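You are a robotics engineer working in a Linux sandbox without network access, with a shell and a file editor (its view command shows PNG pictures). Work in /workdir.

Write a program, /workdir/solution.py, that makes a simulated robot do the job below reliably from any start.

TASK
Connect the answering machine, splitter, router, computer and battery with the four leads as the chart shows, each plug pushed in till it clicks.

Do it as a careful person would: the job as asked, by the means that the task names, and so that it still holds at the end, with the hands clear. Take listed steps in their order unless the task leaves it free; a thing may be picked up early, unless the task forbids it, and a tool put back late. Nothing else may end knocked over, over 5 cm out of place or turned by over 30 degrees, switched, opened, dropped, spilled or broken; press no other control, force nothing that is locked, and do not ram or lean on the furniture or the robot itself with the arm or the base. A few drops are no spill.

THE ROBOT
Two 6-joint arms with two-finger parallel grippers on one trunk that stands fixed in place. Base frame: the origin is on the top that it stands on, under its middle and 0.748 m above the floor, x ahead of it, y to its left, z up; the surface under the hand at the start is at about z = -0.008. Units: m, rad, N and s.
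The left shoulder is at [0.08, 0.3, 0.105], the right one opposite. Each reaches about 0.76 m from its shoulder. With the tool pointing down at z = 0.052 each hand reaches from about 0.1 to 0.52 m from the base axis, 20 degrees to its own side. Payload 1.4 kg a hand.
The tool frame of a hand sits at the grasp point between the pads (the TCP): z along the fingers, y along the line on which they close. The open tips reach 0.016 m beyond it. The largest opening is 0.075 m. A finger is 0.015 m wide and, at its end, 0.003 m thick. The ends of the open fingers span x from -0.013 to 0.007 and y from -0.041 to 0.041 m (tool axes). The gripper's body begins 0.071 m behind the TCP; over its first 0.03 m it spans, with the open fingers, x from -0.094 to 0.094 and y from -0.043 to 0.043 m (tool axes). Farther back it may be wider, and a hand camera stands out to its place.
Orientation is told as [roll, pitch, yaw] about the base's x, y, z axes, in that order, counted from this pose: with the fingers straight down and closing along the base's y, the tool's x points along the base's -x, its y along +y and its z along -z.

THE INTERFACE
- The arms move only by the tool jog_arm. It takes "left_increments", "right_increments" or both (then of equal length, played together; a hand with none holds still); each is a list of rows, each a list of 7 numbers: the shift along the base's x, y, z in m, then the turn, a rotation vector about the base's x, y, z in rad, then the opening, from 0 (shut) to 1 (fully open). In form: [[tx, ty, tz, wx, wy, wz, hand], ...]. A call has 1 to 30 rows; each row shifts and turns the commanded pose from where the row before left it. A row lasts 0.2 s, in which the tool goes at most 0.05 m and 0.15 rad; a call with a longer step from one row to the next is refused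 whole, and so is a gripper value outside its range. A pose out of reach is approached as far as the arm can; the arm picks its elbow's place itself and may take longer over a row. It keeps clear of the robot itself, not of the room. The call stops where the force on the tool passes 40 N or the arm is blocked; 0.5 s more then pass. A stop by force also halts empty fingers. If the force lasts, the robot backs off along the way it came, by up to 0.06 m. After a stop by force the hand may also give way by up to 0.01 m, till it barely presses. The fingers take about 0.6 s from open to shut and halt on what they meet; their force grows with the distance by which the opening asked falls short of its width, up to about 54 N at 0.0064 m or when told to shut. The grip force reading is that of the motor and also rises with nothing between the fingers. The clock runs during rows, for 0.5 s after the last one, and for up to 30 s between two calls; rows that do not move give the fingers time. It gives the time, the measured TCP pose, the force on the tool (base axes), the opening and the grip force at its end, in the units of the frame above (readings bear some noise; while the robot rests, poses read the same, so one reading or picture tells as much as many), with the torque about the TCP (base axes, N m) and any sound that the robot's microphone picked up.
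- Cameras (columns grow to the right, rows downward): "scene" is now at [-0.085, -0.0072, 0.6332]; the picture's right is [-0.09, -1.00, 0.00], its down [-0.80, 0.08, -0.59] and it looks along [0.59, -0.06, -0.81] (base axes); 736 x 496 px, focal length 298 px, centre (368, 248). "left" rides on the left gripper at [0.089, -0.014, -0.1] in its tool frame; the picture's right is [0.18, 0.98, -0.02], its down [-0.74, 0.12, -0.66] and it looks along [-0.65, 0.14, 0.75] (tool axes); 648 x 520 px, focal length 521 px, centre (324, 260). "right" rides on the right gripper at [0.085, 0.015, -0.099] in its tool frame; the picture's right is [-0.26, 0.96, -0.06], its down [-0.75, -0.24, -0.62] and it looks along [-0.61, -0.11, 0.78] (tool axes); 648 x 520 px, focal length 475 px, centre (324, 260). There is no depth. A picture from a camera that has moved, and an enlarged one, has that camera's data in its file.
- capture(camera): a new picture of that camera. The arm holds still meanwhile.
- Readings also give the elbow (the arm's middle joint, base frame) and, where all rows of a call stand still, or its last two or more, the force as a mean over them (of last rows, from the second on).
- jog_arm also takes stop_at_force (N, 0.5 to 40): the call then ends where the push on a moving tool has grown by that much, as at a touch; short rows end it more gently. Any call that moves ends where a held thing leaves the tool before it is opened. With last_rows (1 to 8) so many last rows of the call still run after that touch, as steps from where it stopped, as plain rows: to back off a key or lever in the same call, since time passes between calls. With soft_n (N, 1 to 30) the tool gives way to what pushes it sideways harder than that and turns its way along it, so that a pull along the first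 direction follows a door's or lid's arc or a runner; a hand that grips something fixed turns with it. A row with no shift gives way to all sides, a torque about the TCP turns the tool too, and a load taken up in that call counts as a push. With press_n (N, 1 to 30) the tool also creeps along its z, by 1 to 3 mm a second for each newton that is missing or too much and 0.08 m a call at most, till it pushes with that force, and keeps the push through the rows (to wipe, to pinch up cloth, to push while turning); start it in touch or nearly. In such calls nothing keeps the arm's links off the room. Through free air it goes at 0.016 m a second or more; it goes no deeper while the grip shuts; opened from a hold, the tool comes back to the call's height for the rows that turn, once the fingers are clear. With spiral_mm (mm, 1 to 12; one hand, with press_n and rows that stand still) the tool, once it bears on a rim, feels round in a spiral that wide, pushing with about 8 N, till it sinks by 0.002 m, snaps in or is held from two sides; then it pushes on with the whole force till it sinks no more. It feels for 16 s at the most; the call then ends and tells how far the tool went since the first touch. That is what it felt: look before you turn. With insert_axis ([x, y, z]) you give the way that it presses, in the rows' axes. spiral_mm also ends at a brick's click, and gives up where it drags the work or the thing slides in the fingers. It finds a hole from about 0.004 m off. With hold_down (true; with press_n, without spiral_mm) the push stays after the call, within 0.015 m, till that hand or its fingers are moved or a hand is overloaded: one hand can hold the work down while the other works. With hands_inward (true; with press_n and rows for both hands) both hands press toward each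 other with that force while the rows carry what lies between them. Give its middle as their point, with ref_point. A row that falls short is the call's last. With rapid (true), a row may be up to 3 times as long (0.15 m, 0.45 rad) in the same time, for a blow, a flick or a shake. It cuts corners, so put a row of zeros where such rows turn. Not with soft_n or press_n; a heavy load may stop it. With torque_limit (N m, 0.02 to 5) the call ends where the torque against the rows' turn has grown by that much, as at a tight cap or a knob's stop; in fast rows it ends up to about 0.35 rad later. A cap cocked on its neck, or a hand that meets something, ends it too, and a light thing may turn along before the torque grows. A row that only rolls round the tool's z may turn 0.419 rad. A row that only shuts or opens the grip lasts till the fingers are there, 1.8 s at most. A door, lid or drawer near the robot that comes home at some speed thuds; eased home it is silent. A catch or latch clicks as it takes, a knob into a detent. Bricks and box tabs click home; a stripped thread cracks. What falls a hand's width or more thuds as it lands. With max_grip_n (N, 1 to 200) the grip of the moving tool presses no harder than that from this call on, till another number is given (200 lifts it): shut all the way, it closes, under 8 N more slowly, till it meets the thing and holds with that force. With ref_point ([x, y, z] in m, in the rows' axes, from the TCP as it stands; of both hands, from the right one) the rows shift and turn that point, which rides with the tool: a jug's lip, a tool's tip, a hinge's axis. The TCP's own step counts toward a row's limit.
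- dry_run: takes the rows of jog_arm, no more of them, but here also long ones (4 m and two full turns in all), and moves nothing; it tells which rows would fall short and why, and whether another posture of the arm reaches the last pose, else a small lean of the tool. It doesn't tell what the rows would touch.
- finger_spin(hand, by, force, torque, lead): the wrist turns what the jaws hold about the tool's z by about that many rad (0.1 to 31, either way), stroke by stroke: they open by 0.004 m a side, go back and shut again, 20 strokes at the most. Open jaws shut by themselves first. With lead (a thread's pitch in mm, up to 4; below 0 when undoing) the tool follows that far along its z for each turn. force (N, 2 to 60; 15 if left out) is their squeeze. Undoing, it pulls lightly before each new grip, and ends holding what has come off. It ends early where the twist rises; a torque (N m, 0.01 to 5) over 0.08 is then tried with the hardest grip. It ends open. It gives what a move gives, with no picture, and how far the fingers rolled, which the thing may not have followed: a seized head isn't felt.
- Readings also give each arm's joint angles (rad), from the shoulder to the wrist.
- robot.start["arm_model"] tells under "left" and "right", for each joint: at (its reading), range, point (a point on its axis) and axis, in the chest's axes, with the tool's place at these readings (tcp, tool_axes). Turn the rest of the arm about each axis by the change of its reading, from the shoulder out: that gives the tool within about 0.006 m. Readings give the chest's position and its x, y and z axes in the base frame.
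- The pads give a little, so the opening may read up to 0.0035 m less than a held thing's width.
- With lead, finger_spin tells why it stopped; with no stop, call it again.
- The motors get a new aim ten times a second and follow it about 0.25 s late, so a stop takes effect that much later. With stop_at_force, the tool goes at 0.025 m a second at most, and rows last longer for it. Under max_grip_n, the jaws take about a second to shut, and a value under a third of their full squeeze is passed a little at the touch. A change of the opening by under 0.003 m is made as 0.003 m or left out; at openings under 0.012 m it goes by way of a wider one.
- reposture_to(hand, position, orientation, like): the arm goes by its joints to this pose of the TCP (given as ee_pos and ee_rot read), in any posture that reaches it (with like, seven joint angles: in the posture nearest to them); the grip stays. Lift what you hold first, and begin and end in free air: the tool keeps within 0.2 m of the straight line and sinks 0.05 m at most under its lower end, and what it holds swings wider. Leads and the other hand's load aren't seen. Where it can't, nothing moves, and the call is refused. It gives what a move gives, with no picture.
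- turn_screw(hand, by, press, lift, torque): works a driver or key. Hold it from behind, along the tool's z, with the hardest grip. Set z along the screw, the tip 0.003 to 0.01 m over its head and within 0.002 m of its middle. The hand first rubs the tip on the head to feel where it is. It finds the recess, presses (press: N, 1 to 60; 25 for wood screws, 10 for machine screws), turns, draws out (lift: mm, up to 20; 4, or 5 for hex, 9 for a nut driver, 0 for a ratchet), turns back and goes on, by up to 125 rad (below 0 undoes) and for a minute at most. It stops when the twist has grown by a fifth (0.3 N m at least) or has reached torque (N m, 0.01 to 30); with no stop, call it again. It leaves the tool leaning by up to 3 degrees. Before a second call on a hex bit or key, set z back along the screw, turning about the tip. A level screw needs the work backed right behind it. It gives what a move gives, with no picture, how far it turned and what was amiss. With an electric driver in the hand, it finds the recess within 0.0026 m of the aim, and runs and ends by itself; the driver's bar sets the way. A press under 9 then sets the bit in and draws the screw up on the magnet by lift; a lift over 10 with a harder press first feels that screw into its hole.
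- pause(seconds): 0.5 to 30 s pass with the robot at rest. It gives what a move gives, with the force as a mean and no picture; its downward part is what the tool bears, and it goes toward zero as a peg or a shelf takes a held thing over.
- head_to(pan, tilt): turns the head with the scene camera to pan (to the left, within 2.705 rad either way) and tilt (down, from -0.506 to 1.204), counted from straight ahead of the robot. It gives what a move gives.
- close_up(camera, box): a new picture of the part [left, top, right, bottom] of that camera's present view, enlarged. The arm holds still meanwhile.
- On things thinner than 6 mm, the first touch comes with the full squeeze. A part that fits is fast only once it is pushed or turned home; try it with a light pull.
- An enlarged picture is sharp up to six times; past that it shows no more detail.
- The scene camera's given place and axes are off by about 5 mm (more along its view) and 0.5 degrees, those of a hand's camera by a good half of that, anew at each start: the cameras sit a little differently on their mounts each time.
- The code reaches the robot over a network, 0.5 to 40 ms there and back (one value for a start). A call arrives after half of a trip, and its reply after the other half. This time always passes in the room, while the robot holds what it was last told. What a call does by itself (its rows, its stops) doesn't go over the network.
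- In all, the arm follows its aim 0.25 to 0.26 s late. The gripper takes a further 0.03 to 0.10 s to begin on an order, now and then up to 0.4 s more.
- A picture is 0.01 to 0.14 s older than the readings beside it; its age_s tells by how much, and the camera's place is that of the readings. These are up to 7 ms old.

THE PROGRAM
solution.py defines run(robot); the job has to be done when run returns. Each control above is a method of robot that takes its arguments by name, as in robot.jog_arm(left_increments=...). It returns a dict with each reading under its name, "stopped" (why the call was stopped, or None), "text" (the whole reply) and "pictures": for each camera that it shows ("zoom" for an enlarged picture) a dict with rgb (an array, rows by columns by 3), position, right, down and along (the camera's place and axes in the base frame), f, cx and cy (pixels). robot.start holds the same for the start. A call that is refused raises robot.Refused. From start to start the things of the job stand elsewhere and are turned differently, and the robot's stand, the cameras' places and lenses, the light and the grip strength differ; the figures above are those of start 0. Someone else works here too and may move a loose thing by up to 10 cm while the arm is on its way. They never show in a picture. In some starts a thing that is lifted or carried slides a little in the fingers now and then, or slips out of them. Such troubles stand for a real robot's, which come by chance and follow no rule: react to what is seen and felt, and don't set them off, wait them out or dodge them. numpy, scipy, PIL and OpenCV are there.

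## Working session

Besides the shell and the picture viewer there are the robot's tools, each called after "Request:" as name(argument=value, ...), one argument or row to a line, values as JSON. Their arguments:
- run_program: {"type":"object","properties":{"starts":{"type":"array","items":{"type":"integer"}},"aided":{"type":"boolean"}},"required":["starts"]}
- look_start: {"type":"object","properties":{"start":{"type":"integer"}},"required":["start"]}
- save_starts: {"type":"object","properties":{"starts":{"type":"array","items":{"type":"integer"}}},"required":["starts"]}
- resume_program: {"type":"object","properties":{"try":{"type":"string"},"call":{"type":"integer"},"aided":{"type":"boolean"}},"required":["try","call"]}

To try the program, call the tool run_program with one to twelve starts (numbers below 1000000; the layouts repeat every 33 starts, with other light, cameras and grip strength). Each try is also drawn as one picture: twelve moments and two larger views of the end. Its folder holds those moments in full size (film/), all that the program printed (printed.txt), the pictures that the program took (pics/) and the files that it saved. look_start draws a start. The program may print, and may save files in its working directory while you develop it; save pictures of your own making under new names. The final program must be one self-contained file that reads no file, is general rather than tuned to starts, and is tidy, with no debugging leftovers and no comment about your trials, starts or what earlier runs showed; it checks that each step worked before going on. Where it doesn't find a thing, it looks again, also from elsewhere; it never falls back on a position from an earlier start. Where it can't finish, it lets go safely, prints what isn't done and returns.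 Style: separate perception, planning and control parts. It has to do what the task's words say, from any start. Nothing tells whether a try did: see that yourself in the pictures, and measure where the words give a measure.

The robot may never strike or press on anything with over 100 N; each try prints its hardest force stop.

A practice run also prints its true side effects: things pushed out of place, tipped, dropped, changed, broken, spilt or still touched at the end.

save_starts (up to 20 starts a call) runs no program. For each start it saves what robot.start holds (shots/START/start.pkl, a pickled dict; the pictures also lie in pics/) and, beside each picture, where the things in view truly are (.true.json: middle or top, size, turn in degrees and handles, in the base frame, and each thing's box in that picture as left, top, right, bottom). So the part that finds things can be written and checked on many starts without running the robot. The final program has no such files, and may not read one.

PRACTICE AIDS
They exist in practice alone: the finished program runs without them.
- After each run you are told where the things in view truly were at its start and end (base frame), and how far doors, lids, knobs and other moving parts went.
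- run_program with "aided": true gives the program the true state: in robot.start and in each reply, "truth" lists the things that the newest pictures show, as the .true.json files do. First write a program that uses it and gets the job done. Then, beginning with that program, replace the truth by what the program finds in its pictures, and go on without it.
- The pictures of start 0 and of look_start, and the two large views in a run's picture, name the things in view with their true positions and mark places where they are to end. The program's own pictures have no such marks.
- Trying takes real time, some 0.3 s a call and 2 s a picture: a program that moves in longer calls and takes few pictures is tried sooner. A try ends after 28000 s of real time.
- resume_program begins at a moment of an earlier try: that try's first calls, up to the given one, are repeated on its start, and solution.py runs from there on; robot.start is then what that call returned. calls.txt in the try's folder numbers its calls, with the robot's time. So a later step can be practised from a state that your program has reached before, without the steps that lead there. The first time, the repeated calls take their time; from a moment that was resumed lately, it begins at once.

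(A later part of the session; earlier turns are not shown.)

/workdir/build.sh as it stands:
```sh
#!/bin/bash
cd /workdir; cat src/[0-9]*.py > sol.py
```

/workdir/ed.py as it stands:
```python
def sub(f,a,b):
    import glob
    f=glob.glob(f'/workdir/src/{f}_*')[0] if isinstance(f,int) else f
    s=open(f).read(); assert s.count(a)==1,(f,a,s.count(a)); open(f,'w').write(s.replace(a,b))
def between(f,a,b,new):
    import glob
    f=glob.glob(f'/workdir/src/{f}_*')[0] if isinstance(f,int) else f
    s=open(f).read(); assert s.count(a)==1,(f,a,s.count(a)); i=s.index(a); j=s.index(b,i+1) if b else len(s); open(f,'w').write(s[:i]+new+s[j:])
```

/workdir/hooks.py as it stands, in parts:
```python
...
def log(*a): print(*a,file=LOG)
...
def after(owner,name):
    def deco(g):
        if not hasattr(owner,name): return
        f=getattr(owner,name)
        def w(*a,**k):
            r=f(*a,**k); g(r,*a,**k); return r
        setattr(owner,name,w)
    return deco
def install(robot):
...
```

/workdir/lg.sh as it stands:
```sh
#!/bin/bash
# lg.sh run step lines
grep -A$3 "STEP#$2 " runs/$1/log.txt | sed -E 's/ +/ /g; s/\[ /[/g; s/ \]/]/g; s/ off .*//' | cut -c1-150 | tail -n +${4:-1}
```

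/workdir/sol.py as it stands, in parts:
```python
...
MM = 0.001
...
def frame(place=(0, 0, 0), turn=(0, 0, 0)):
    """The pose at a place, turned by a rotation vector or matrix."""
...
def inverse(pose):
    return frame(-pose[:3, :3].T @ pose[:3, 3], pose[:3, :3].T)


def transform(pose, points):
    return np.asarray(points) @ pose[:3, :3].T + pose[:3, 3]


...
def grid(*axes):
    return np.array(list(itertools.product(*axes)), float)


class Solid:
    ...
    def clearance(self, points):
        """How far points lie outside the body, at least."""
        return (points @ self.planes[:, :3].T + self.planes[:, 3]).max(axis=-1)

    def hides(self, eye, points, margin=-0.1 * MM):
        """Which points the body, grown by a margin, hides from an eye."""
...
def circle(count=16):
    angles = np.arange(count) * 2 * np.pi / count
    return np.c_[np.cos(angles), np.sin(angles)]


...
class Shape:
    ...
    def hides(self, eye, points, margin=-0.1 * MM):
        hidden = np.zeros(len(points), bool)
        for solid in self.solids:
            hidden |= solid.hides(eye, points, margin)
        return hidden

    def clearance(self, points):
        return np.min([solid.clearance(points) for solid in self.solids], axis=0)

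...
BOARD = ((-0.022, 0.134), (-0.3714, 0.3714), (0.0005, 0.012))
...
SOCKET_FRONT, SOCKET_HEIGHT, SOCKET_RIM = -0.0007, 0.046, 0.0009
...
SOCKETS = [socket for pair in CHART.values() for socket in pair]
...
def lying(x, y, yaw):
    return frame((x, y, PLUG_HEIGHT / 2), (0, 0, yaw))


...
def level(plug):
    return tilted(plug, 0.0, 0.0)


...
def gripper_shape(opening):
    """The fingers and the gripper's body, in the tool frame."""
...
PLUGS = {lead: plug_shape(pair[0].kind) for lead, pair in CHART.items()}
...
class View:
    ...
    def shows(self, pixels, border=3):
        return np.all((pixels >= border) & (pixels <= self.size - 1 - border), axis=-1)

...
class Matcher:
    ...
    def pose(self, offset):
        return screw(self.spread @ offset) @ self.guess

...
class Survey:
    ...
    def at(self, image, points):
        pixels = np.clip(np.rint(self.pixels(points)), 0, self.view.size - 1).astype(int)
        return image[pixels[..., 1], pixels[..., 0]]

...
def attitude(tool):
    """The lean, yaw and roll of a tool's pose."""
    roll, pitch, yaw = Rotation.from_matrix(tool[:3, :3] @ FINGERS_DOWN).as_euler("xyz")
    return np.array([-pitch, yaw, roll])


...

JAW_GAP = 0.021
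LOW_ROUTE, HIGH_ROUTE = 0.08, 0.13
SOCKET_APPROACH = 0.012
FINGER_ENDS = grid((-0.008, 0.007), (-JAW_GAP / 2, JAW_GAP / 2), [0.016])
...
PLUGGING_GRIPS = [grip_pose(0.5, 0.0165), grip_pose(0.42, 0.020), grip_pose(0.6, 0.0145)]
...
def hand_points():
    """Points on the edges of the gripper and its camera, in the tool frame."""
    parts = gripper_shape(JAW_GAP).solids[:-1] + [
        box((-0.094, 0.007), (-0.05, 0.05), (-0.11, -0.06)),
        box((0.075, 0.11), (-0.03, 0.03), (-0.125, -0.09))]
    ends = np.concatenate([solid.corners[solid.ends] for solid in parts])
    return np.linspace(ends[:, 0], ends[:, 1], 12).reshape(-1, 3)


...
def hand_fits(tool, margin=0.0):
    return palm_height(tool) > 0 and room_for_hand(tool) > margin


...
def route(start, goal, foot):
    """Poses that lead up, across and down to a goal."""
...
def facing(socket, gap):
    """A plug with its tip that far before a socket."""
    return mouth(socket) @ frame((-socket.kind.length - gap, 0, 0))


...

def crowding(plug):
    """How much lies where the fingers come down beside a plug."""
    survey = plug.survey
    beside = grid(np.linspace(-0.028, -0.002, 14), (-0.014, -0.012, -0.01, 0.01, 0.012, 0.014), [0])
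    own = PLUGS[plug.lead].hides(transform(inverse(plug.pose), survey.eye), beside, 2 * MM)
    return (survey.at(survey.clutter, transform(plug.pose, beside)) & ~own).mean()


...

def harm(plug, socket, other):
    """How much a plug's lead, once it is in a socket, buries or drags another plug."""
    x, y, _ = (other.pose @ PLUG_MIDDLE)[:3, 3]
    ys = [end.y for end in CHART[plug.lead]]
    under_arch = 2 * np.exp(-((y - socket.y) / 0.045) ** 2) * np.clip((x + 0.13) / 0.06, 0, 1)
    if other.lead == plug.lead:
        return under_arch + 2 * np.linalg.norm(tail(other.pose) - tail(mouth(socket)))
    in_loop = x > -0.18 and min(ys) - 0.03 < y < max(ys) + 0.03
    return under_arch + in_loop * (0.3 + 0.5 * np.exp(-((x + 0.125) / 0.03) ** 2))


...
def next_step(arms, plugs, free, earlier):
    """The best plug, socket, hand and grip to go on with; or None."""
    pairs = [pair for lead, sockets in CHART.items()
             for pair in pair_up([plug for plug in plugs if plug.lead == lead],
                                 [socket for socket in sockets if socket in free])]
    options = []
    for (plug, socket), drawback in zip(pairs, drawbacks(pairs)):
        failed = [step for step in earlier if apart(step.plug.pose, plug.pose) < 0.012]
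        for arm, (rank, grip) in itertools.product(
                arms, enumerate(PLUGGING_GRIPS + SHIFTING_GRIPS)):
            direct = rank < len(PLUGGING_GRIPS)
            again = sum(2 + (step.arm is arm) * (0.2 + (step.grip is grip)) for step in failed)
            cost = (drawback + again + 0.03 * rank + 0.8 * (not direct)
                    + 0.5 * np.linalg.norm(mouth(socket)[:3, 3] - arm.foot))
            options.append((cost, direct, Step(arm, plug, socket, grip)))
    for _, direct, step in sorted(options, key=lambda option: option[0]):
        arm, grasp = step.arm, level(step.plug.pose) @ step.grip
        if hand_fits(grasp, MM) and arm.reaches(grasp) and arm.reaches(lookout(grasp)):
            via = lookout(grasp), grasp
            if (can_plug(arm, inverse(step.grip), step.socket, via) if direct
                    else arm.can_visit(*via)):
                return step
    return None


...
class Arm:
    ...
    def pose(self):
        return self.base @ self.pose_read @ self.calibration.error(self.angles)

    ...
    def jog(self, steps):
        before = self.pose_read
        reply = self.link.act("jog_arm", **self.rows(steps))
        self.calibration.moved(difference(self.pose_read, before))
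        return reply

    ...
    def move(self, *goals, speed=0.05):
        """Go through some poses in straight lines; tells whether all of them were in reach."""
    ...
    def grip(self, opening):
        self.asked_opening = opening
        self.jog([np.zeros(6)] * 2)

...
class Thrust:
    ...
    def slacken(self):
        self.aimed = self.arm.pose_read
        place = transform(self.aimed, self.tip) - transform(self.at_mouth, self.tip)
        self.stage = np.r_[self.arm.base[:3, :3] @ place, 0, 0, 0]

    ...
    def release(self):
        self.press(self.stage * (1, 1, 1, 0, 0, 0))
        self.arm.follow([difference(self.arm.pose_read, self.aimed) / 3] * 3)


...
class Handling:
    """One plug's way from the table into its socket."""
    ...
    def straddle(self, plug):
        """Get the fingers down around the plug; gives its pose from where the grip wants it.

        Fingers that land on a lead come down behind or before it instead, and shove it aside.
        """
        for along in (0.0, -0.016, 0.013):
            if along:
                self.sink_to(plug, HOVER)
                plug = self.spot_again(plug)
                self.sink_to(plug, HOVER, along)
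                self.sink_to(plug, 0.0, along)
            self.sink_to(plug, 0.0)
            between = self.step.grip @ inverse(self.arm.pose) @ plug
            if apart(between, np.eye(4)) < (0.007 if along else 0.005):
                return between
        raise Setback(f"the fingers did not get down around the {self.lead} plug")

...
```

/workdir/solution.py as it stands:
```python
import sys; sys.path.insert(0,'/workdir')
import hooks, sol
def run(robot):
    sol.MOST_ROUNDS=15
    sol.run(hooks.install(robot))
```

```bash
cd /workdir && python3 summ.py runs/023_start32 runs/023_start6;  ./lg.sh 023_start6 386 92 | cut -c1-125; ./lg.sh 023_start32 116 45 20 | cut -c1-125
```

```text
== runs/023_start32
 S 
#16 l w LINE -110,282,-34: L 4 @14 9 OK S 
#71 l w PHONE -55,177,2: L 4 @22 10 OK S 
#116 r y LAN -85,67,-18: <slide -0.016> L 5 @17 10 OK S 
#192 r y LAN -61,-64,-4: L 4 @10 10 OK S S 
#238 l g MODEM -86,-34,-28: L 5 @17 12 OK S S S S S 
#311 r b OUTPUT -82,-465,22: L 3 @11 8 OK S S S S S 
#387 r b POWER -116,-266,-30: L 3 @12 8 OK S S S S S 
#484 l g DSL -124,-103,-64: LAY -60,38,-0 <grey plug is held back before DSL.> S p54
#534 l g DSL -108,9,-25: L 6 @13 10 OK S 
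#568 None <All four leads are plugged in.> 
== runs/023_start6
 S 
#16 r g DSL -100,144,-10: L -1 6 @12 10 OK S 
#76 r y LAN -76,-95,-14: L 6 @12 9 OK S 
#124 r y LAN -130,-94,-14: L 4 @15 10 OK S 
#167 r b OUTPUT -144,-288,28: L 3 @14 9 OK S 
#222 r b POWER -98,-233,-16: L 4 @11 9 OK S 
#276 l w LINE -88,430,35: L 5 @13 10 OK S 
#334 l g MODEM -66,207,18: L -1 6 @14 11 OK S 
#386 l w PHONE -30,224,68 g0.28,0.11: <slide -0.016> <slide 0.013> <fingers did not get down around the white plug.> Sd 
#430 l w PHONE -30,226,67 g0.28,0.11: <fingers missed the white plug.> S 
#451 r w PHONE -30,226,65: <slide -0.016> L 5 @13 10 OK S 
#505 None <All four leads are plugged in.> 
STEP#386 cpu 47 ('left', 'white', 'PHONE', '[-29.9 224.2 5.6] [-13. 1.7 67.9]', 'grip', [0.28, 0.11])
 #387 376.2 l d[108.8 -357.3 -65.9] [-40.6 208.5 68.] [-0.2 -16. 73.8] F [1.1 -1. 0.7] op 20.7 
 #388 377.0 l d[0. 0. 0.] [-41. 207.9 67.9] [-0.2 -16. 73.5] F [-0.7 0.1 0.1] op 20.7 
 fit#389 panel sup 0.89 n 497
 fit#390 plug sup 0.75 n 229
 fit#390 plug sup 0.88 n 248
 #391 382.7 l d[-7.9 5.4 -26.2] [-46.8 210.6 42.1] [-36.9 2.9 69.3] F [0.5 -1.4 2.5] op 20.7 
 #392 383.6 l d[-0.8 1.8 -1.4] [-46.8 211.3 41.7] [-36.8 2.9 69.3] F [-1.1 -1. 2.2] op 20.6 
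 #393 384.5 l d[-0.8 1.3 -1.] [-46.8 211.8 41.6] [-36.6 2.7 69.] F [-0.6 -0.6 1.3] op 20.6 
 #394 385.4 l d[-0.7 0.9 -1.] [-46.7 212. 41.4] [-36.8 2.8 68.9] F [-0.9 -1.5 1.9] op 20.6 
 #395 386.2 l d[1.7 -2.4 2.2] [-47.6 210.6 42.2] [-36.8 3.1 68.6] F [2.1 -0.4 2.2] op 20.7 
 fit#396 plug sup 0.89 n 272
 #397 387.8 l d[-0.9 4.1 -16.1] [-42. 210.5 37.7] [-38.8 3.1 69.4] F [-3.7 0.9 7.3] op 20.6 
 #398 388.9 l d[4.9 -2.7 8.8] [-41.6 210.5 38.6] [-39.1 3.1 69.5] F [-3.5 1.2 4.8] op 20.7 
 #399 390.0 l d[-7.1 3.7 3.3] [-50.6 216.5 36.6] [-35.5 2.3 69.6] F [0.8 0. 0.8] op 20.7 
 #400 391.1 l d[2.4 -1.3 5.5] [-50.6 217.1 38.2] [-35.5 2.2 69.5] F [1.7 -0.3 -0.1] op 20.7 
 #401 392.1 l d[-3.2 2.2 -6.3] [-50.9 218.3 36.2] [-35.2 2.1 69.7] F [-1.6 0.2 0.4] op 20.7 
 fit#402 plug sup 0.89 n 358
 #403 393.9 l d[-6.2 -16.8 7.6] [-59.6 204.7 40.1] [-41.6 -0.4 71.4] F [0.1 -0.5 -1.] op 20.7 
 #404 394.8 l d[1.2 -1.7 3.3] [-58.5 203.3 43.1] [-42.6 0.1 71.2] F [-1.8 1. 0.6] op 20.7 
 #405 395.7 l d[0.3 -0.8 0.8] [-58.8 203. 43.1] [-42.7 0. 71.1] F [-0.1 0.6 -0.5] op 20.7 
 #406 396.6 l d[0.5 -0.5 0.8] [-58.6 202.2 44.] [-42.7 0. 71.1] F [-0.1 0.7 -1.5] op 20.7 
 #407 397.9 l d[0.5 0.1 -15.7] [-57.4 201.3 31.3] [-43.1 0.3 71.1] F [0.4 -1. -0.1] op 20.7 
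 #408 398.9 l d[-0.7 0.7 -2.5] [-57.8 201.5 27.9] [-43.1 0.3 71.1] F [0.2 0.6 0.] op 20.7 
slide -0.016
 #409 400.2 l d[6.3 15. -3.] [-55.3 208.8 25.7] [-42.3 0.9 69.6] F [-3. -2.6 1.8] op 20.7 
 #410 401.3 l d[-3.3 -5.5 0.8] [-56. 208.1 26.2] [-42.3 1.2 69.4] F [-2.5 -0.8 -0.8] op 20.7 
 #411 402.6 l d[4.9 8.3 14.4] [-51. 218. 37.2] [-42.3 -0.5 71.5] F [0.1 -0.2 0.3] op 20.7 
 #412 403.5 l d[0.7 -1.7 2.8] [-49.8 217.3 39.6] [-42.6 -0.2 71.6] F [0. 0.6 -0.2] op 20.7 
 #413 404.4 l d[-0.3 -1.3 0.9] [-49.4 216.7 40.5] [-42.7 0.2 71.2] F [-0.3 0.1 -0.3] op 20.7 
 fit#414 plug sup 0.86 n 279
 #415 406.0 l d[4.6 11.4 -1.9] [-47. 222.6 39.8] [-42.4 0.9 70.7] F [-0.7 -1.7 0.1] op 20.7 
 #416 407.1 l d[2.7 5.2 -1.4] [-44.5 224.8 40.] [-43.1 1.3 71.1] F [-1.9 -2. 0.9] op 20.8 
 #417 408.0 l d[-2.1 -5.3 1.9] [-45.9 222.9 40.5] [-43.1 1.7 70.7] F [-0.8 -1.8 -0.5] op 20.7 
 #418 409.5 l d[1.9 4.7 -18.] [-39.3 219.9 35.2] [-44.9 1.7 71.1] F [-4.3 -0.2 3.6] op 20.7 
 #419 410.8 l d[4. -5.5 10.3] [-39.8 219.3 36.] [-45.1 1.5 71.1] F [-3.2 1. 1.7] op 20.7 
slide 0.013
 #420 412.1 l d[-10. -4. -10.9] [-40.8 216.6 34.6] [-45.1 0.5 72.6] F [-1.7 1.5 2.9] op 20.6 
 #421 413.2 l d[6.9 0.8 7.] [-39.7 217.7 35.1] [-45. 0.6 73.] F [-2.7 0.9 2.1] op 20.7 
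Trying again, as the fingers did not get down around the white plug.
 #422 417.6 l d[-110.5 346.6 92.] [-120.2 574.7 124.6] [0.5 -18.3 35.5] F [-0.7 -0.8 -1.1] op 20.7 
 fit#423 panel sup 0.77 n 971
 seen#428 w:1.34:-0.12
 dry right hand would fall short: row 8 (row 8: the arm can't take that pose from this posture; short by 0.012 m and 0.0 rad;
STEP#430 cpu 52 ('left', 'white', 'PHONE', '[-30.1 225.6 5.6] [-15.3 1.8 67.3]', 'grip', [0.28, 0.11])
 #431 423.2 l d[110.1 -357.6 -58.7] [-39.5 211.8 67.] [0.2 -16.3 73.3] F [1.9 -0.8 0.9] op 20.7 
 #432 423.9 l d[0. 0. 0.] [-40. 212.3 66.4] [0.3 -16.4 73.2] F [0.2 -0.1 0.5] op 20.7 
 fit#433 panel sup 0.90 n 462
 fit#434 plug sup 0.35 n 238
 fit#434 plug sup 0.59 n 241
 fit#434 plug sup 0.85 n 256
 fit#434 plug sup 0.89 n 258
 #435 429.8 l d[-9. 0.2 -25.6] [-49.6 212. 38.5] [-41.5 0.9 71.5] F [1.1 -0.2 0.7] op 20.7 
 #436 430.7 l d[0.3 1.1 1.] [-49.2 212.3 39.9] [-41.9 0.9 71.4] F [0.7 -0.6 0.4] op 20.7 
 fit#437 plug sup 0.87 n 287
 #438 432.2 l d[-0.5 3.7 -14.2] [-47.9 215.1 29.8] [-43.4 0.2 71.7] F [-1.2 -1.4 1.] op 20.7 
 #439 433.1 l d[-1.4 0.7 -3.3] [-47.3 214.3 29.] [-43.5 0.5 72.] F [-0.9 -0.2 1.3] op 20.7 
 #440 433.8 l d[1.9 -1.1 3.4] [-47.3 214.6 29.2] [-43.7 0.3 71.9] F [-0.7 -0.7 0.] op 20.7 
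 hold0 [1.1 4.3 -1.9] [-6.9 -0. 0.5] plug [-32.5 225.3 11.1] [-31.8 12.9 60.3]
 #441 435.6 l d[0. 0. 0.] [-42.2 212.9 35.] [-45.2 0.5 72.1] F [1.9 0.2 -0.1] op 0.0 
 #442 436.7 l d[0. 0. 0.] [-39.7 211. 37.7] [-46.2 0.8 72.2] F [1. 0.2 1.5] op 20.9 
 #443 437.8 l d[-17.9 3.9 16.8] [-65. 222.2 43.5] [-43.3 -0. 72.] F [-0.3 -0.5 -0.1] op 21.0 
Trying again, as the fingers missed the white plug.
 #444 441.9 l d[-84.9 344.8 84.4] [-120.5 569.7 129.2] [0. -17.2 35.9] F [1.6 -0.9 1.4] op 21.0 
 fit#445 panel sup 0.77 n 971
 seen#450 w:1.36:-0.13
STEP#451 cpu 56 ('right', 'white', 'PHONE', '[-30.5 225.8 5.7] [-16.4 1.6 65.3]', 'grip', [0.5, 0.0])
 #452 449.8 r d[248.2 597.8 -44.2] [-83.6 121.7 87.8] [-0. -17.5 59.6] F [-1.1 -2.2 0.4] op 21.0 
 #453 451.3 r d[34.4 83.9 -23.2] [-40.7 201.7 62.3] [0.1 -17. 64.9] F [-4.3 -6.7 -2.1] op 21.0 
 #454 452.0 r d[0. 0. 0.] [-41.2 202.1 62.6] [0. -17. 64.9] F [-1. -1.3 -0.6] op 21.0 
 fit#455 panel sup 0.93 n 627
 fit#456 plug sup 0.39 n 218
 fit#456 plug sup 0.90 n 238
 fit#456 plug sup 0.90 n 238
 #457 456.5 r d[-9.3 6.3 -21.] [-49.1 208.4 37.4] [-23.9 -15.3 70.8] F [1.1 2.6 0.] op 21.0 
 #458 457.4 r d[0.5 -0.5 2.6] [-48.6 208. 40.5] [-23.8 -16. 70.4] F [1.3 1.6 -0.6] op 21.0 
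 fit#459 plug sup 0.90 n 251
 #460 459.0 r d[-0.3 -0.6 -15.2] [-47.3 208.7 32.5] [-24.6 -16.3 70.5] F [1.1 -0.2 0.6] op 21.0 
 #461 460.1 r d[1.2 1.2 5.4] [-47.4 208.8 31.8] [-24.7 -16. 70.6] F [-1.7 -5. -0.6] op 21.0 
 #462 461.2 r d[-1.7 -2.1 9.6] [-48.6 206.2 38.9] [-24.6 -15.7 70.5] F [-0.1 1.1 -1.3] op 21.0 
 #463 462.1 r d[-0.6 0.6 2.1] [-48.8 206.1 40.4] [-24.6 -15.7 70.6] F [0.6 0.2 -0.1] op 21.0 
 #464 463.0 r d[-0.4 0.8 0.9] [-49.3 207.5 43.4] [-24.5 -15.8 70.6] F [0.2 -0.6 -0.5] op 21.0 
 #465 463.9 r d[0.1 -0.3 -1.6] [-49.2 207.4 44.3] [-24.5 -15.8 70.6] F [-1.3 -4.4 -1.2] op 21.0 
 #466 464.9 r d[0. -0.2 -2.3] [-49.2 207.2 42.5] [-24.5 -15.8 70.6] F [-0.2 0.3 -0.9] op 21.0 
 #467 465.8 r d[-0. -0. -0.8] [-49.2 207.2 42.5] [-24.5 -15.8 70.6] F [-0.9 -0.8 -0.4] op 21.0 
 fit#468 plug sup 0.90 n 269
 #469 467.3 r d[-6.5 -15.9 1.7] [-57.7 193. 40.5] [-24.7 -15.2 71.] F [0.8 1. 0.4] op 21.0 
 #470 468.2 r d[0.3 -0.9 3.2] [-57.5 192.1 44.4] [-24.6 -15.6 71.3] F [0.7 0.9 0.2] op 21.0 
 #471 469.5 r d[0.3 0.2 -15.9] [-57.4 192. 33.2] [-24.7 -15.8 71.7] F [0.8 1. 0.8] op 21.0 
 #472 470.4 r d[0.1 -0. -3.8] [-57. 192.2 31.2] [-24.8 -16. 71.7] F [0.7 0.2 0.6] op 21.0 
 #473 471.4 r d[-0.3 -0.3 -2.2] [-57.8 191.8 28.6] [-24.7 -15.7 71.7] F [0.1 -0.1 0.7] op 21.0 
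slide -0.016
 #474 472.7 r d[6.8 14.3 -2.8] [-49.3 205.6 24.] [-24.3 -15.1 71.3] F [-0.8 -1.7 0.5] op 21.0 
 #138 143.1 r d[0.9 0. 0.6] [-110.6 73.9 35.7] [-0.4 -27.7 -17.7] F [-0.3 -0.5 0.2] op 21.0 
 #139 144.0 r d[0.4 0.3 0.8] [-110. 74.4 37.] [-0.3 -27.7 -17.7] F [0. 0.2 0.] op 21.0 
 fit#140 plug sup 0.88 n 326
 #141 145.6 r d[0.9 -0.1 -16.5] [-109. 76.9 27.] [1. -28.1 -18.3] F [-0.5 -0.3 0.9] op 21.0 
 #142 146.7 r d[0. 2.1 4.9] [-108. 76.7 26.6] [1.2 -28. -18.5] F [1.2 1.6 0.7] op 21.0 
 #143 147.8 r d[-1.1 -3. 9.8] [-110.5 73.2 35.] [-0.1 -27.9 -17.8] F [-0.5 0.6 -0.3] op 21.0 
 #144 148.8 r d[0.9 0.7 1.2] [-108.7 74.5 39.8] [-0. -28.2 -17.9] F [-0.3 -0.7 0.2] op 21.0 
 #145 149.7 r d[-0.4 -0.4 -2.6] [-109.3 74.5 38.5] [-0.3 -28. -17.7] F [-0.8 -4.3 -1.2] op 21.0 
 #146 150.7 r d[0. -0.4 -1.6] [-108.6 75.1 38.8] [-0. -28.1 -17.9] F [0.3 -0.3 0.3] op 21.0 
 #147 151.6 r d[-0.5 -0.9 -1.8] [-109.5 73.6 35.2] [-0.3 -28.1 -17.8] F [0.6 1.2 0.5] op 21.0 
 #148 152.5 r d[0.1 0.3 1.1] [-109.7 73.1 35.2] [-0.4 -28.1 -17.7] F [-0.2 -0.6 -0.4] op 21.0 
 fit#149 plug sup 0.87 n 330
 #150 154.1 r d[-15. 4.6 1.] [-123.2 79. 35.4] [-0.4 -27.8 -17.6] F [0.7 -0.2 -0.2] op 21.0 
 #151 155.0 r d[-0.9 -0.5 0.7] [-124.3 77.5 34.] [-0.4 -27.7 -17.7] F [0.5 0.3 -0.3] op 21.0 
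 #152 156.0 r d[-0.1 0.8 1.8] [-125.2 78.1 34.5] [-0.4 -27.9 -17.7] F [0.6 0.6 -1.] op 21.0 
 #153 156.9 r d[0.7 0.3 1.4] [-124.9 79.1 36.8] [-0.2 -27.9 -17.8] F [0.4 -0.3 -0.6] op 21.0 
 #154 158.3 r d[0.8 -0.3 -16.5] [-122.7 80.3 27.5] [0.9 -28.4 -18.3] F [0.4 0. 0.8] op 21.0 
 #155 159.4 r d[1. 1.3 5.5] [-122.5 80.3 28.] [1. -28.6 -18.3] F [-0.1 0.8 0.7] op 21.0 
slide -0.016
 #156 160.7 r d[14. -5.8 -7.9] [-109.3 75.4 25.4] [0.9 -28.5 -18.3] F [-1. -0.5 1.8] op 21.0 
 #157 161.7 r d[0.4 -1.4 -4.3] [-108.7 75.3 24.8] [0.2 -28.2 -17.8] F [-0.6 -0.6 1.5] op 21.0 
 #158 162.4 r d[-0. 1.5 4.5] [-107.7 74.9 25.2] [0.3 -28.3 -18.2] F [-2.9 -3.5 -0.8] op 21.0 
 hold0 [-0.9 -1.7 -5.2] [-0.4 0.3 0.1] plug [-86. 66.5 8.8] [-0.2 0.8 -17.9]
 #159 163.6 r d[0. 0. 0.] [-107.8 75. 24.9] [0.4 -28.4 -18.2] F [0.1 -0.4 1.1] op 11.7 
 #160 164.7 r d[-0.2 -0.3 25.] [-109.4 72.9 41.3] [-1. -28. -17.4] F [-0.2 0.2 -0.5] op 11.7 
 fit#161 plug sup 0.85 n 229
 hold [2.1 0.1 -4.9] [-0.2 0.1 0.8] at [-72.5 76.6 -21.3] [-1. 0.7 -17.]
```

```bash
cd /workdir && cat > tmp/e25.py <<'EOF'
import sys; sys.path.insert(0,'/workdir')
from ed import *
between(6,"def crowding(","def harm(",'''def leads_at(plug, points):
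    """At which of some points around a plug a lead shows."""
    survey, places = plug.survey, transform(plug.pose, points)
    own = PLUGS[plug.lead].hides(transform(inverse(plug.pose), survey.eye), points, 2 * MM)
    return survey.at(survey.clutter, places) & ~own & (places[:, 0] < BOARD[0][0] - 0.007)


def crowding(plug):
    """How much lies where the fingers come down beside a plug."""
    sides = (-0.014, -0.012, -0.01, 0.01, 0.012, 0.014)
    return leads_at(plug, grid(np.linspace(-0.028, -0.002, 14), sides, [0])).mean()


def is_covered(plug):
    """Whether a lead may run across a plug's front."""
    return leads_at(plug, np.c_[circle(72) * (0.026, 0.017), np.zeros(72)]).sum() > 2


def snags(tool, plugged):
    """How far the hand would reach into the plugs that are home, and their leads' stiff ends."""
    points = [(x, socket.y, SOCKET_HEIGHT) for socket in plugged for x in np.arange(-0.05, 0, 0.004)]
    local = transform(inverse(tool), np.reshape(points, (-1, 3)))
    return 0.008 - OPEN_HAND.clearance(local).min(initial=0.008)


''')
sub(6,'''    parts = gripper_shape(JAW_GAP).solids[:-1] + [''','''    parts = OPEN_HAND.solids[:-1] + [''')
sub(6,'''JAW_GAP = 0.021
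''','''JAW_GAP = 0.021
OPEN_HAND = gripper_shape(JAW_GAP)
''')
sub(6,'''            cost = (drawback + again + 0.03 * rank + 0.8 * (not direct)
''','''            cost = (drawback + again + 0.03 * rank + 0.8 * (not direct)
                    + 200 * snags(level(plug.pose) @ grip, set(SOCKETS) - free)
''')
sub(8,"< (0.007 if along else 0.005):","< (0.007 if along > 0 else 0.005):")
EOF
python3 tmp/e25.py && ./build.sh && cat >> hooks.py <<'EOF'

def trouble(seed,most=4):
    """drops held plugs at random moments"""
    import random; rnd=random.Random(seed); left=[most]
    def drop(s,p,where):
        if left[0] and rnd.random()<p:
            left[0]-=1; log('DROP',where); a=s.arm
            a.grip(0.022)
            if where=='half': a.move(a.pose@frame((0,0,-0.025)))
            a.jog([np.zeros(6)]); a.grip(0.0)
    @after(Handling,'lift')
    def _(r,s): drop(s,.12,'lift')
    f=Handling.line_up
    def line_up(s):
        if left[0] and rnd.random()<.15:
            b=facing(s.socket,SOCKET_APPROACH)@inverse(s.hold); s.arm.move(*route(s.arm.pose,b,s.arm.foot)[:rnd.randint(2,9)],speed=.08); drop(s,1,'way')
        f(s); drop(s,.15,'before')
    Handling.line_up=line_up
    g=Handling.push_home
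    def push_home(s,thrust,c):
        if left[0] and rnd.random()<.15 and s.arm.link.clicks==c:
            thrust.release(); drop(s,1,'half'); thrust.slacken(); return
        g(s,thrust,c)
    Handling.push_home=push_home
EOF
cat > devsol2.py <<'EOF'
import sys; sys.path.insert(0,'/workdir')
import hooks, sol
def run(robot):
    sol.MOST_ROUNDS=22
    r=hooks.install(robot); hooks.trouble(int(abs(sum(robot.start['left_force']))*1000+robot.start['left_ee_pos'][2]*1e5))
    sol.run(r)
EOF
cp devsol2.py solution.py; python3 -c "
import sol,numpy as np
print(sol.snags(sol.lying(-.03,.224,1.18)@sol.PLUGGING_GRIPS[0],set()))
for g in sol.PLUGGING_GRIPS+sol.SHIFTING_GRIPS: print(sol.attitude(g).round(2),round(1000*sol.snags(sol.lying(-.03,.224,1.18)@g,{sol.SOCKETS[0],sol.SOCKETS[2]}),1),sol.hand_fits(sol.lying(-.03,.224,1.18)@g,.001))"
```

```text
0.0
[0.5 0.  0. ] 0.0 False
[0.42 0.   0.  ] 0.0 False
[0.6 0.  0. ] 0.0 False
[0.25 0.   0.  ] 0.3 False
[0.25 3.14 0.  ] 0.0 False
[-0.  0.  0.] 12.0 False
[-0.    3.14  0.  ] 0.0 False
[0.5 0.  0. ] 0.0 False
[0.5  3.14 0.  ] 1.9 False
[-0.25  0.    0.  ] 13.0 False
[-0.25  3.14  0.  ] 2.4 False
[-0.5  0.   0. ] 14.3 False
[-0.5   3.14  0.  ] 19.1 False
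[ 0.28  0.11 -0.36] 1.0 True
[ 0.28 -0.11  0.36] 0.0 False
[0.28 3.04 0.36] 0.0 False
[ 0.28 -3.04 -0.36] 0.0 False
[-0.    0.   -0.35] 11.0 False
[-0.    0.    0.35] 4.7 False
[-0.    3.14  0.35] 0.0 False
[-0.    3.14 -0.35] 0.0 False
```

Request:
run_program(
  starts=[105,131,100,110,120],
  aided=true,
)

```text
start 105: the program ran to its end; ended at 989 s after 956 calls; force stops 0; side effects: none; picture: runs/024_start105/film.png
truly, at the start (base frame, m): white phone lead middle [0.217, 0.219, -0.004]; white phone plug middle [0.278, 0.332, -0.002], turned -54.0 degrees; white phone plug middle [0.329, 0.128, -0.001], turned -116.0 degrees; grey phone lead middle [0.215, 0.105, -0.004]; grey phone plug middle [0.297, 0.098, -0.001], turned -132.0 degrees; grey phone plug middle [0.293, 0.054, -0.002], turned -93.0 degrees; yellow network lead middle [0.228, -0.175, -0.005]; yellow network plug middle [0.343, -0.179, -0.002], turned -97.0 degrees; yellow network plug middle [0.262, -0.174, -0.002], turned -43.0 degrees; black power lead middle [0.232, -0.366, -0.005]; black power plug middle [0.329, -0.325, -0.002], turned -100.0 degrees; black power plug middle [0.296, -0.386, -0.002], turned -56.0 degrees; wiring chart middle [0.666, -0.068, 0.156], turned -82.0 degrees
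truly, at the end (base frame, m): white phone lead middle [0.289, 0.115, 0.011]; white phone plug middle [0.38, 0.174, 0.038], turned -84.0 degrees; white phone plug middle [0.376, 0.072, 0.012], turned -81.0 degrees; grey phone lead middle [0.311, -0.013, 0.018]; grey phone plug middle [0.395, 0.033, 0.038], turned -84.0 degrees; grey phone plug middle [0.403, -0.041, 0.038], turned -84.0 degrees; yellow network lead middle [0.334, -0.165, 0.011]; yellow network plug middle [0.408, -0.091, 0.038], turned -84.0 degrees; yellow network plug middle [0.425, -0.245, 0.038], turned -84.0 degrees; black power lead middle [0.343, -0.257, 0.021]; black power plug middle [0.412, -0.141, 0.038], turned -84.0 degrees; black power plug middle [0.434, -0.353, 0.038], turned -84.0 degrees

start 131: the program ran to its end; ended at 1001 s after 887 calls; force stops 0; side effects: none; picture: runs/024_start131/film.png
truly, at the start (base frame, m): white phone lead middle [0.221, 0.257, -0.006]; white phone plug middle [0.273, 0.283, -0.003], turned -121.0 degrees; white phone plug middle [0.336, 0.178, -0.003], turned -111.0 degrees; grey phone lead middle [0.181, -0.026, -0.005]; grey phone plug middle [0.267, 0.057, -0.002], turned -74.0 degrees; grey phone plug middle [0.278, -0.103, -0.003], turned -106.0 degrees; yellow network lead middle [0.241, 0.018, -0.006]; yellow network plug middle [0.31, 0.068, -0.003], turned -104.0 degrees; yellow network plug middle [0.349, -0.06, -0.003], turned -102.0 degrees; black power lead middle [0.241, -0.408, -0.006]; black power plug middle [0.308, -0.303, -0.003], turned -66.0 degrees; black power plug middle [0.344, -0.47, -0.003], turned -65.0 degrees; wiring chart middle [0.65, -0.004, 0.159], turned -87.0 degrees
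truly, at the end (base frame, m): white phone lead middle [0.289, 0.204, 0.006]; white phone plug middle [0.366, 0.253, 0.009], turned -96.0 degrees; white phone plug middle [0.387, 0.159, 0.037], turned -86.0 degrees; grey phone lead middle [0.303, 0.07, 0.021]; grey phone plug middle [0.39, 0.116, 0.037], turned -87.0 degrees; grey phone plug middle [0.394, 0.041, 0.037], turned -86.0 degrees; yellow network lead middle [0.315, -0.091, 0.015]; yellow network plug middle [0.398, -0.009, 0.037], turned -86.0 degrees; yellow network plug middle [0.407, -0.164, 0.037], turned -87.0 degrees; black power lead middle [0.333, -0.193, 0.025]; black power plug middle [0.398, -0.059, 0.037], turned -86.0 degrees; black power plug middle [0.411, -0.272, 0.037], turned -87.0 degrees

start 100: the program ran to its end; ended at 511 s after 530 calls; force stops 0; side effects: none; picture: runs/024_start100/film.png
truly, at the start (base frame, m): white phone lead middle [0.246, 0.409, 0.002]; white phone plug middle [0.335, 0.426, 0.006], turned -109.0 degrees; white phone plug middle [0.33, 0.366, 0.006], turned -87.0 degrees; grey phone lead middle [0.252, 0.247, 0.002]; grey phone plug middle [0.338, 0.289, 0.006], turned -108.0 degrees; grey phone plug middle [0.341, 0.169, 0.006], turned -100.0 degrees; yellow network lead middle [0.217, 0.02, 0.002]; yellow network plug middle [0.313, 0.073, 0.006], turned -95.0 degrees; yellow network plug middle [0.303, -0.047, 0.006], turned -95.0 degrees; black power lead middle [0.13, 0.009, 0.003]; black power plug middle [0.249, -0.003, 0.006], turned -148.0 degrees; black power plug middle [0.124, -0.118, 0.006], turned -151.0 degrees; wiring chart middle [0.665, 0.143, 0.159], turned -101.0 degrees
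truly, at the end (base frame, m): white phone lead middle [0.335, 0.319, 0.027]; white phone plug middle [0.429, 0.357, 0.045], turned -97.0 degrees; white phone plug middle [0.417, 0.259, 0.045], turned -96.0 degrees; grey phone lead middle [0.321, 0.189, 0.025]; grey phone plug middle [0.412, 0.215, 0.045], turned -97.0 degrees; grey phone plug middle [0.403, 0.141, 0.045], turned -97.0 degrees; yellow network lead middle [0.291, 0.017, 0.014]; yellow network plug middle [0.382, 0.096, 0.017], turned -83.0 degrees; yellow network plug middle [0.379, -0.062, 0.045], turned -97.0 degrees; black power lead middle [0.295, -0.06, 0.03]; black power plug middle [0.39, 0.042, 0.045], turned -97.0 degrees; black power plug middle [0.364, -0.169, 0.045], turned -97.0 degrees

start 110: the program ran to its end; ended at 1170 s after 1017 calls; force stops 1, the hardest at 40 N; side effects: none; picture: runs/024_start110/film.png
truly, at the start (base frame, m): white phone lead middle [0.195, 0.252, 0.002]; white phone plug middle [0.296, 0.329, 0.005], turned -90.0 degrees; white phone plug middle [0.275, 0.159, 0.005], turned -91.0 degrees; grey phone lead middle [0.207, 0.035, 0.003]; grey phone plug middle [0.285, 0.114, 0.005], turned -79.0 degrees; grey phone plug middle [0.307, -0.005, 0.005], turned -77.0 degrees; yellow network lead middle [0.19, -0.118, 0.002]; yellow network plug middle [0.282, -0.058, 0.006], turned -91.0 degrees; yellow network plug middle [0.282, -0.178, 0.005], turned -90.0 degrees; black power lead middle [0.192, -0.314, 0.002]; black power plug middle [0.273, -0.297, 0.005], turned -133.0 degrees; wiring chart middle [0.661, -0.094, 0.156], turned -98.0 degrees
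truly, at the end (base frame, m): white phone lead middle [0.34, 0.166, 0.022]; white phone plug middle [0.434, 0.202, 0.045], turned -96.0 degrees; white phone plug middle [0.424, 0.104, 0.045], turned -96.0 degrees; grey phone lead middle [0.327, 0.031, 0.026]; grey phone plug middle [0.419, 0.06, 0.045], turned -96.0 degrees; grey phone plug middle [0.412, -0.014, 0.044], turned -96.0 degrees; yellow network lead middle [0.309, -0.13, 0.016]; yellow network plug middle [0.385, -0.004, 0.015], turned -36.0 degrees; yellow network plug middle [0.391, -0.218, 0.045], turned -96.0 degrees; black power lead middle [0.294, -0.248, 0.015]; black power plug middle [0.384, -0.154, 0.017], turned -78.0 degrees; black power plug middle [0.378, -0.326, 0.045], turned -96.0 degrees

start 120: the program ran to its end; ended at 721 s after 716 calls; force stops 0; side effects: none; picture: runs/024_start120/film.png
truly, at the start (base frame, m): white phone lead middle [0.157, -0.012, -0.006]; white phone plug middle [0.178, 0.078, -0.003], turned -42.0 degrees; white phone plug middle [0.213, 0.049, -0.003], turned 10.0 degrees; grey phone lead middle [0.247, -0.211, -0.006]; grey phone plug middle [0.241, -0.139, -0.003], turned -47.0 degrees; grey phone plug middle [0.348, -0.134, -0.003], turned -27.0 degrees; yellow network lead middle [0.353, -0.331, -0.004]; yellow network plug middle [0.389, -0.227, -0.003], turned -44.0 degrees; yellow network plug middle [0.455, -0.31, -0.002], turned -39.0 degrees; black power lead middle [0.398, -0.445, -0.006]; black power plug middle [0.458, -0.351, -0.003], turned -58.0 degrees; wiring chart middle [0.596, 0.088, 0.149], turned -54.0 degrees
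truly, at the end (base frame, m): white phone lead middle [0.229, 0.011, 0.012]; white phone plug middle [0.256, 0.107, 0.037], turned -51.0 degrees; white phone plug middle [0.314, 0.027, 0.037], turned -52.0 degrees; grey phone lead middle [0.299, -0.09, 0.015]; grey phone plug middle [0.345, -0.005, 0.037], turned -51.0 degrees; grey phone plug middle [0.391, -0.064, 0.037], turned -51.0 degrees; yellow network lead middle [0.398, -0.213, 0.014]; yellow network plug middle [0.423, -0.103, 0.037], turned -51.0 degrees; yellow network plug middle [0.518, -0.224, 0.037], turned -52.0 degrees; black power lead middle [0.456, -0.276, 0.018]; black power plug middle [0.452, -0.143, 0.037], turned -51.0 degrees; black power plug middle [0.585, -0.31, 0.036], turned -52.0 degrees
```

```bash
cd /workdir && python3 summ.py runs/024* | sed -E 's/d{20,}/d.../g'
```

```text
== runs/024_start100
 S 
#16 l g DSL -66,58,-2: L 5 @15 10 OK S 
#86 l g MODEM -79,180,17: L 5 @17 11 OK S 
#141 l w PHONE -101,256,10: L 4 @11 10 OK S 
#194 l w LINE -96,316,37: L 4 @12 10 OK S 
#249 r y LAN -79,-161,2: <DROP way> <yellow plug slipped out of the fingers.> S 
#291 l y LAN -85,-40,2: L <DROP before> 20 <yellow plug slipped out of the fingers.> S 
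#336 l b POWER -141,-134,-52: L 1 3 @20 10 OK S 
#388 r y LAN -55,-164,-8: L 5 @9 10 OK Sd 
#428 r b OUTPUT -249,-264,-96 g-0.0,3.14: <DROP lift> <black plug slipped out of the fingers.> Sddddd 
#459 r b OUTPUT -238,-265,-93 g-0.25,3.14: LAY -60,-276,-20 S 
#488 r b OUTPUT -62,-284,-38: L 3 @13 10 OK S 
#524 None S 
#530 None <Not done: the yellow lead is not in LAN of the router.> 
== runs/024_start105
 S 
#15 r g DSL -101,143,-9: <DROP lift> <grey plug slipped out of the fingers.> S 
#59 r y LAN -76,-95,-14: L 5 <DROP half> <yellow plug slipped out of the fingers.> S S S S S 
#152 r y LAN -130,-94,-17: LAY -60,-12,0 <yellow plug is held back before LAN.> S S S S S 
#234 r y LAN -59,-16,6: <covered> LAY -75,-12,0 <yellow plug is held back before LAN.> S 
#282 r b OUTPUT -144,-287,28: L 2 @18 9 OK S 
#322 l g MODEM -95,179,-51: L -1 6 @10 12 OK S 
#389 l w PHONE -30,234,58: L <DROP before> 16 <white plug slipped out of the fingers.> S S S S S 
#476 l w LINE -92,381,62: <DROP lift> <white plug slipped out of the fingers.> S S S S S 
#532 r y LAN -5,-12,-0: 7 @13 10 OK S S S S S 
#595 r y LAN -78,-21,3: L 4 @16 10 OK S S S S S 
#671 r g DSL -101,112,21: L 6 @12 10 OK S S S S S 
#761 r b POWER -99,-234,-19: L 5 @13 9 OK S S S S S 
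#841 l w LINE -85,375,57 g0.42,0.0: L 4 @10 9 OK S S S S S 
#917 None S S S S S 
#956 None <Not done: the white lead is not in PHONE of the splitter.> 
== runs/024_start110
 S 
#14 r y LAN -115,-138,6: L 5 @11 10 OK S 
#68 r y LAN -114,-6,26: <DROP lift> <yellow plug slipped out of the fingers.> S 
#94 l g MODEM -144,158,32: L -1 5 @13 11 OK S 
#165 r b OUTPUT -110,-395,-39: L 3 <DROP half> <black plug slipped out of the fingers.> S 
#207 r b OUTPUT -1,-276,0: STOP#223 the force on the tool passed its limit at 4 LAY -45,-276,-0 <Trying again, as jog_arm was refused: row 1 steps farther than a row c> S 
#236 l w LINE -154,370,6: L <DROP before> 21 <white plug slipped out of the fingers.> S 
#280 l w PHONE -150,184,-4: L 4 @12 10 OK S 
#318 r b OUTPUT -43,-272,16: L 4 @16 10 OK S 
#369 r b POWER -99,-248,-31: L <DROP before> 16 <black plug slipped out of the fingers.> S 
#412 l w LINE -56,223,-52: L 5 @13 10 OK S 
#459 r g DSL -82,40,32: <slide -0.016> <slide 0.013> <covered> LAY -60,38,-0 S 
#511 r g DSL -55,41,15: L 6 @11 11 OK S S S S S 
#597 r y LAN -30,57,70 g0.28,0.11: <yellow plug is not where the head saw it.> S S S S S p43
#643 r y LAN -30,57,70 g0.28,0.11: <yellow plug is not where the head saw it.> S S S S S p41
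#689 r y LAN -30,57,69 g0.28,0.11: <yellow plug is not where the head saw it.> S S S S S p37
#735 r y LAN -30,57,69 g0.28,0.11: <yellow plug is not where the head saw it.> S S S S S p43
#781 r y LAN -30,57,69 g0.28,0.11: <yellow plug is not where the head saw it.> S S S S S p39
#827 r y LAN -30,57,69 g0.28,0.11: <yellow plug is not where the head saw it.> S S S S S p40
#873 r y LAN -30,57,69 g0.28,0.11: <yellow plug is not where the head saw it.> S S S S S p49
#919 r y LAN -30,57,69 g0.28,0.11: <yellow plug is not where the head saw it.> S S S S S p36
#965 r y LAN -30,57,69 g0.28,0.11: <yellow plug is not where the head saw it.> S S S S S p40
#1011 r y LAN -30,57,69 g0.28,0.11: <yellow plug is not where the head saw it.> <Not done: the yellow lead is not in LAN of the router.> <Not done: the black lead is not in POWER of the router.> p42
== runs/024_start120
 S S S S S 
#40 r g MODEM -166,73,5: <DROP way> <grey plug slipped out of the fingers.> Sd 
#85 r g MODEM -94,96,5: <DROP way> <grey plug slipped out of the fingers.> S 
#116 l g MODEM -37,103,-10: L 6 @12 10 OK S 
#166 r g DSL -72,10,2: L 5 @13 10 OK S 
#227 r w PHONE -78,249,62: <DROP way> thud@1 <white plug slipped out of the fingers.> S 
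#260 r w PHONE -53,205,40: L <DROP before> 20 <white plug slipped out of the fingers.> S 
#311 r w LINE -81,284,6: L 4 @17 10 OK S 
#356 l w PHONE -50,155,-168 g-0.0,0.0: <covered>d LAY -105,173,-0 S p53
#390 r y LAN -105,-87,9: <covered> L 4 @21 10 OK S 
#437 r y LAN -99,-193,-33: <covered> L 3 @11 10 OK S 
#483 r b POWER -126,-230,-4: L 4 @17 9 OK S 
#541 r b OUTPUT -169,-302,-97: L 3 @13 8 OK S 
#590 l w PHONE -125,178,176 g0.25,3.14: <covered> L 8 <white plug does not show between the fingers.> S S S S S p0
#677 None S S S S S 
#716 None <Not done: the white lead is not in PHONE of the splitter.> 
== runs/024_start131
 S 
#15 l w PHONE -53,174,-25: L 4 @11 10 OK S 
#70 l w LINE -86,295,19: L <DROP before> 18 <white plug slipped out of the fingers.> S S S S S 
#141 r y LAN -86,67,-18: L 6 <DROP half> <yellow plug slipped out of the fingers.> S S S S S 
#240 r b OUTPUT -82,-465,22: L 3 @13 8 OK S S S S S 
#316 l g DSL -128,-103,-16: L -1 5 @17 10 OK S S 
#372 r b POWER -117,-268,-28: L 3 <DROP half> <black plug slipped out of the fingers.> S S S S S 
#460 r b POWER -7,-62,-0: 3 @17 9 OK S S S S S 
#521 l g MODEM -90,23,-18: <covered> L 5 @16 11 OK S S S S S 
#601 r y LAN -6,-12,-2: 5 @12 10 OK S S S S S 
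#664 r y LAN -65,-65,2: LAY -75,-138,-0 <yellow plug is held back before LAN.> S S p54
#719 r y LAN -54,-156,-18: L 5 STOP#750 the arm was blocked (hand on something outs 5 STOP#758 the arm was blocked (hand on something outs 6 <DROP half> <yellow plug slipped out of the fingers.> S S 
#789 r y LAN -6,-168,0: 5 @15 10 OK S S S S S 
#848 None S S S S S 
#887 None <Not done: the white lead is not in LINE of the answering machine.> 
```

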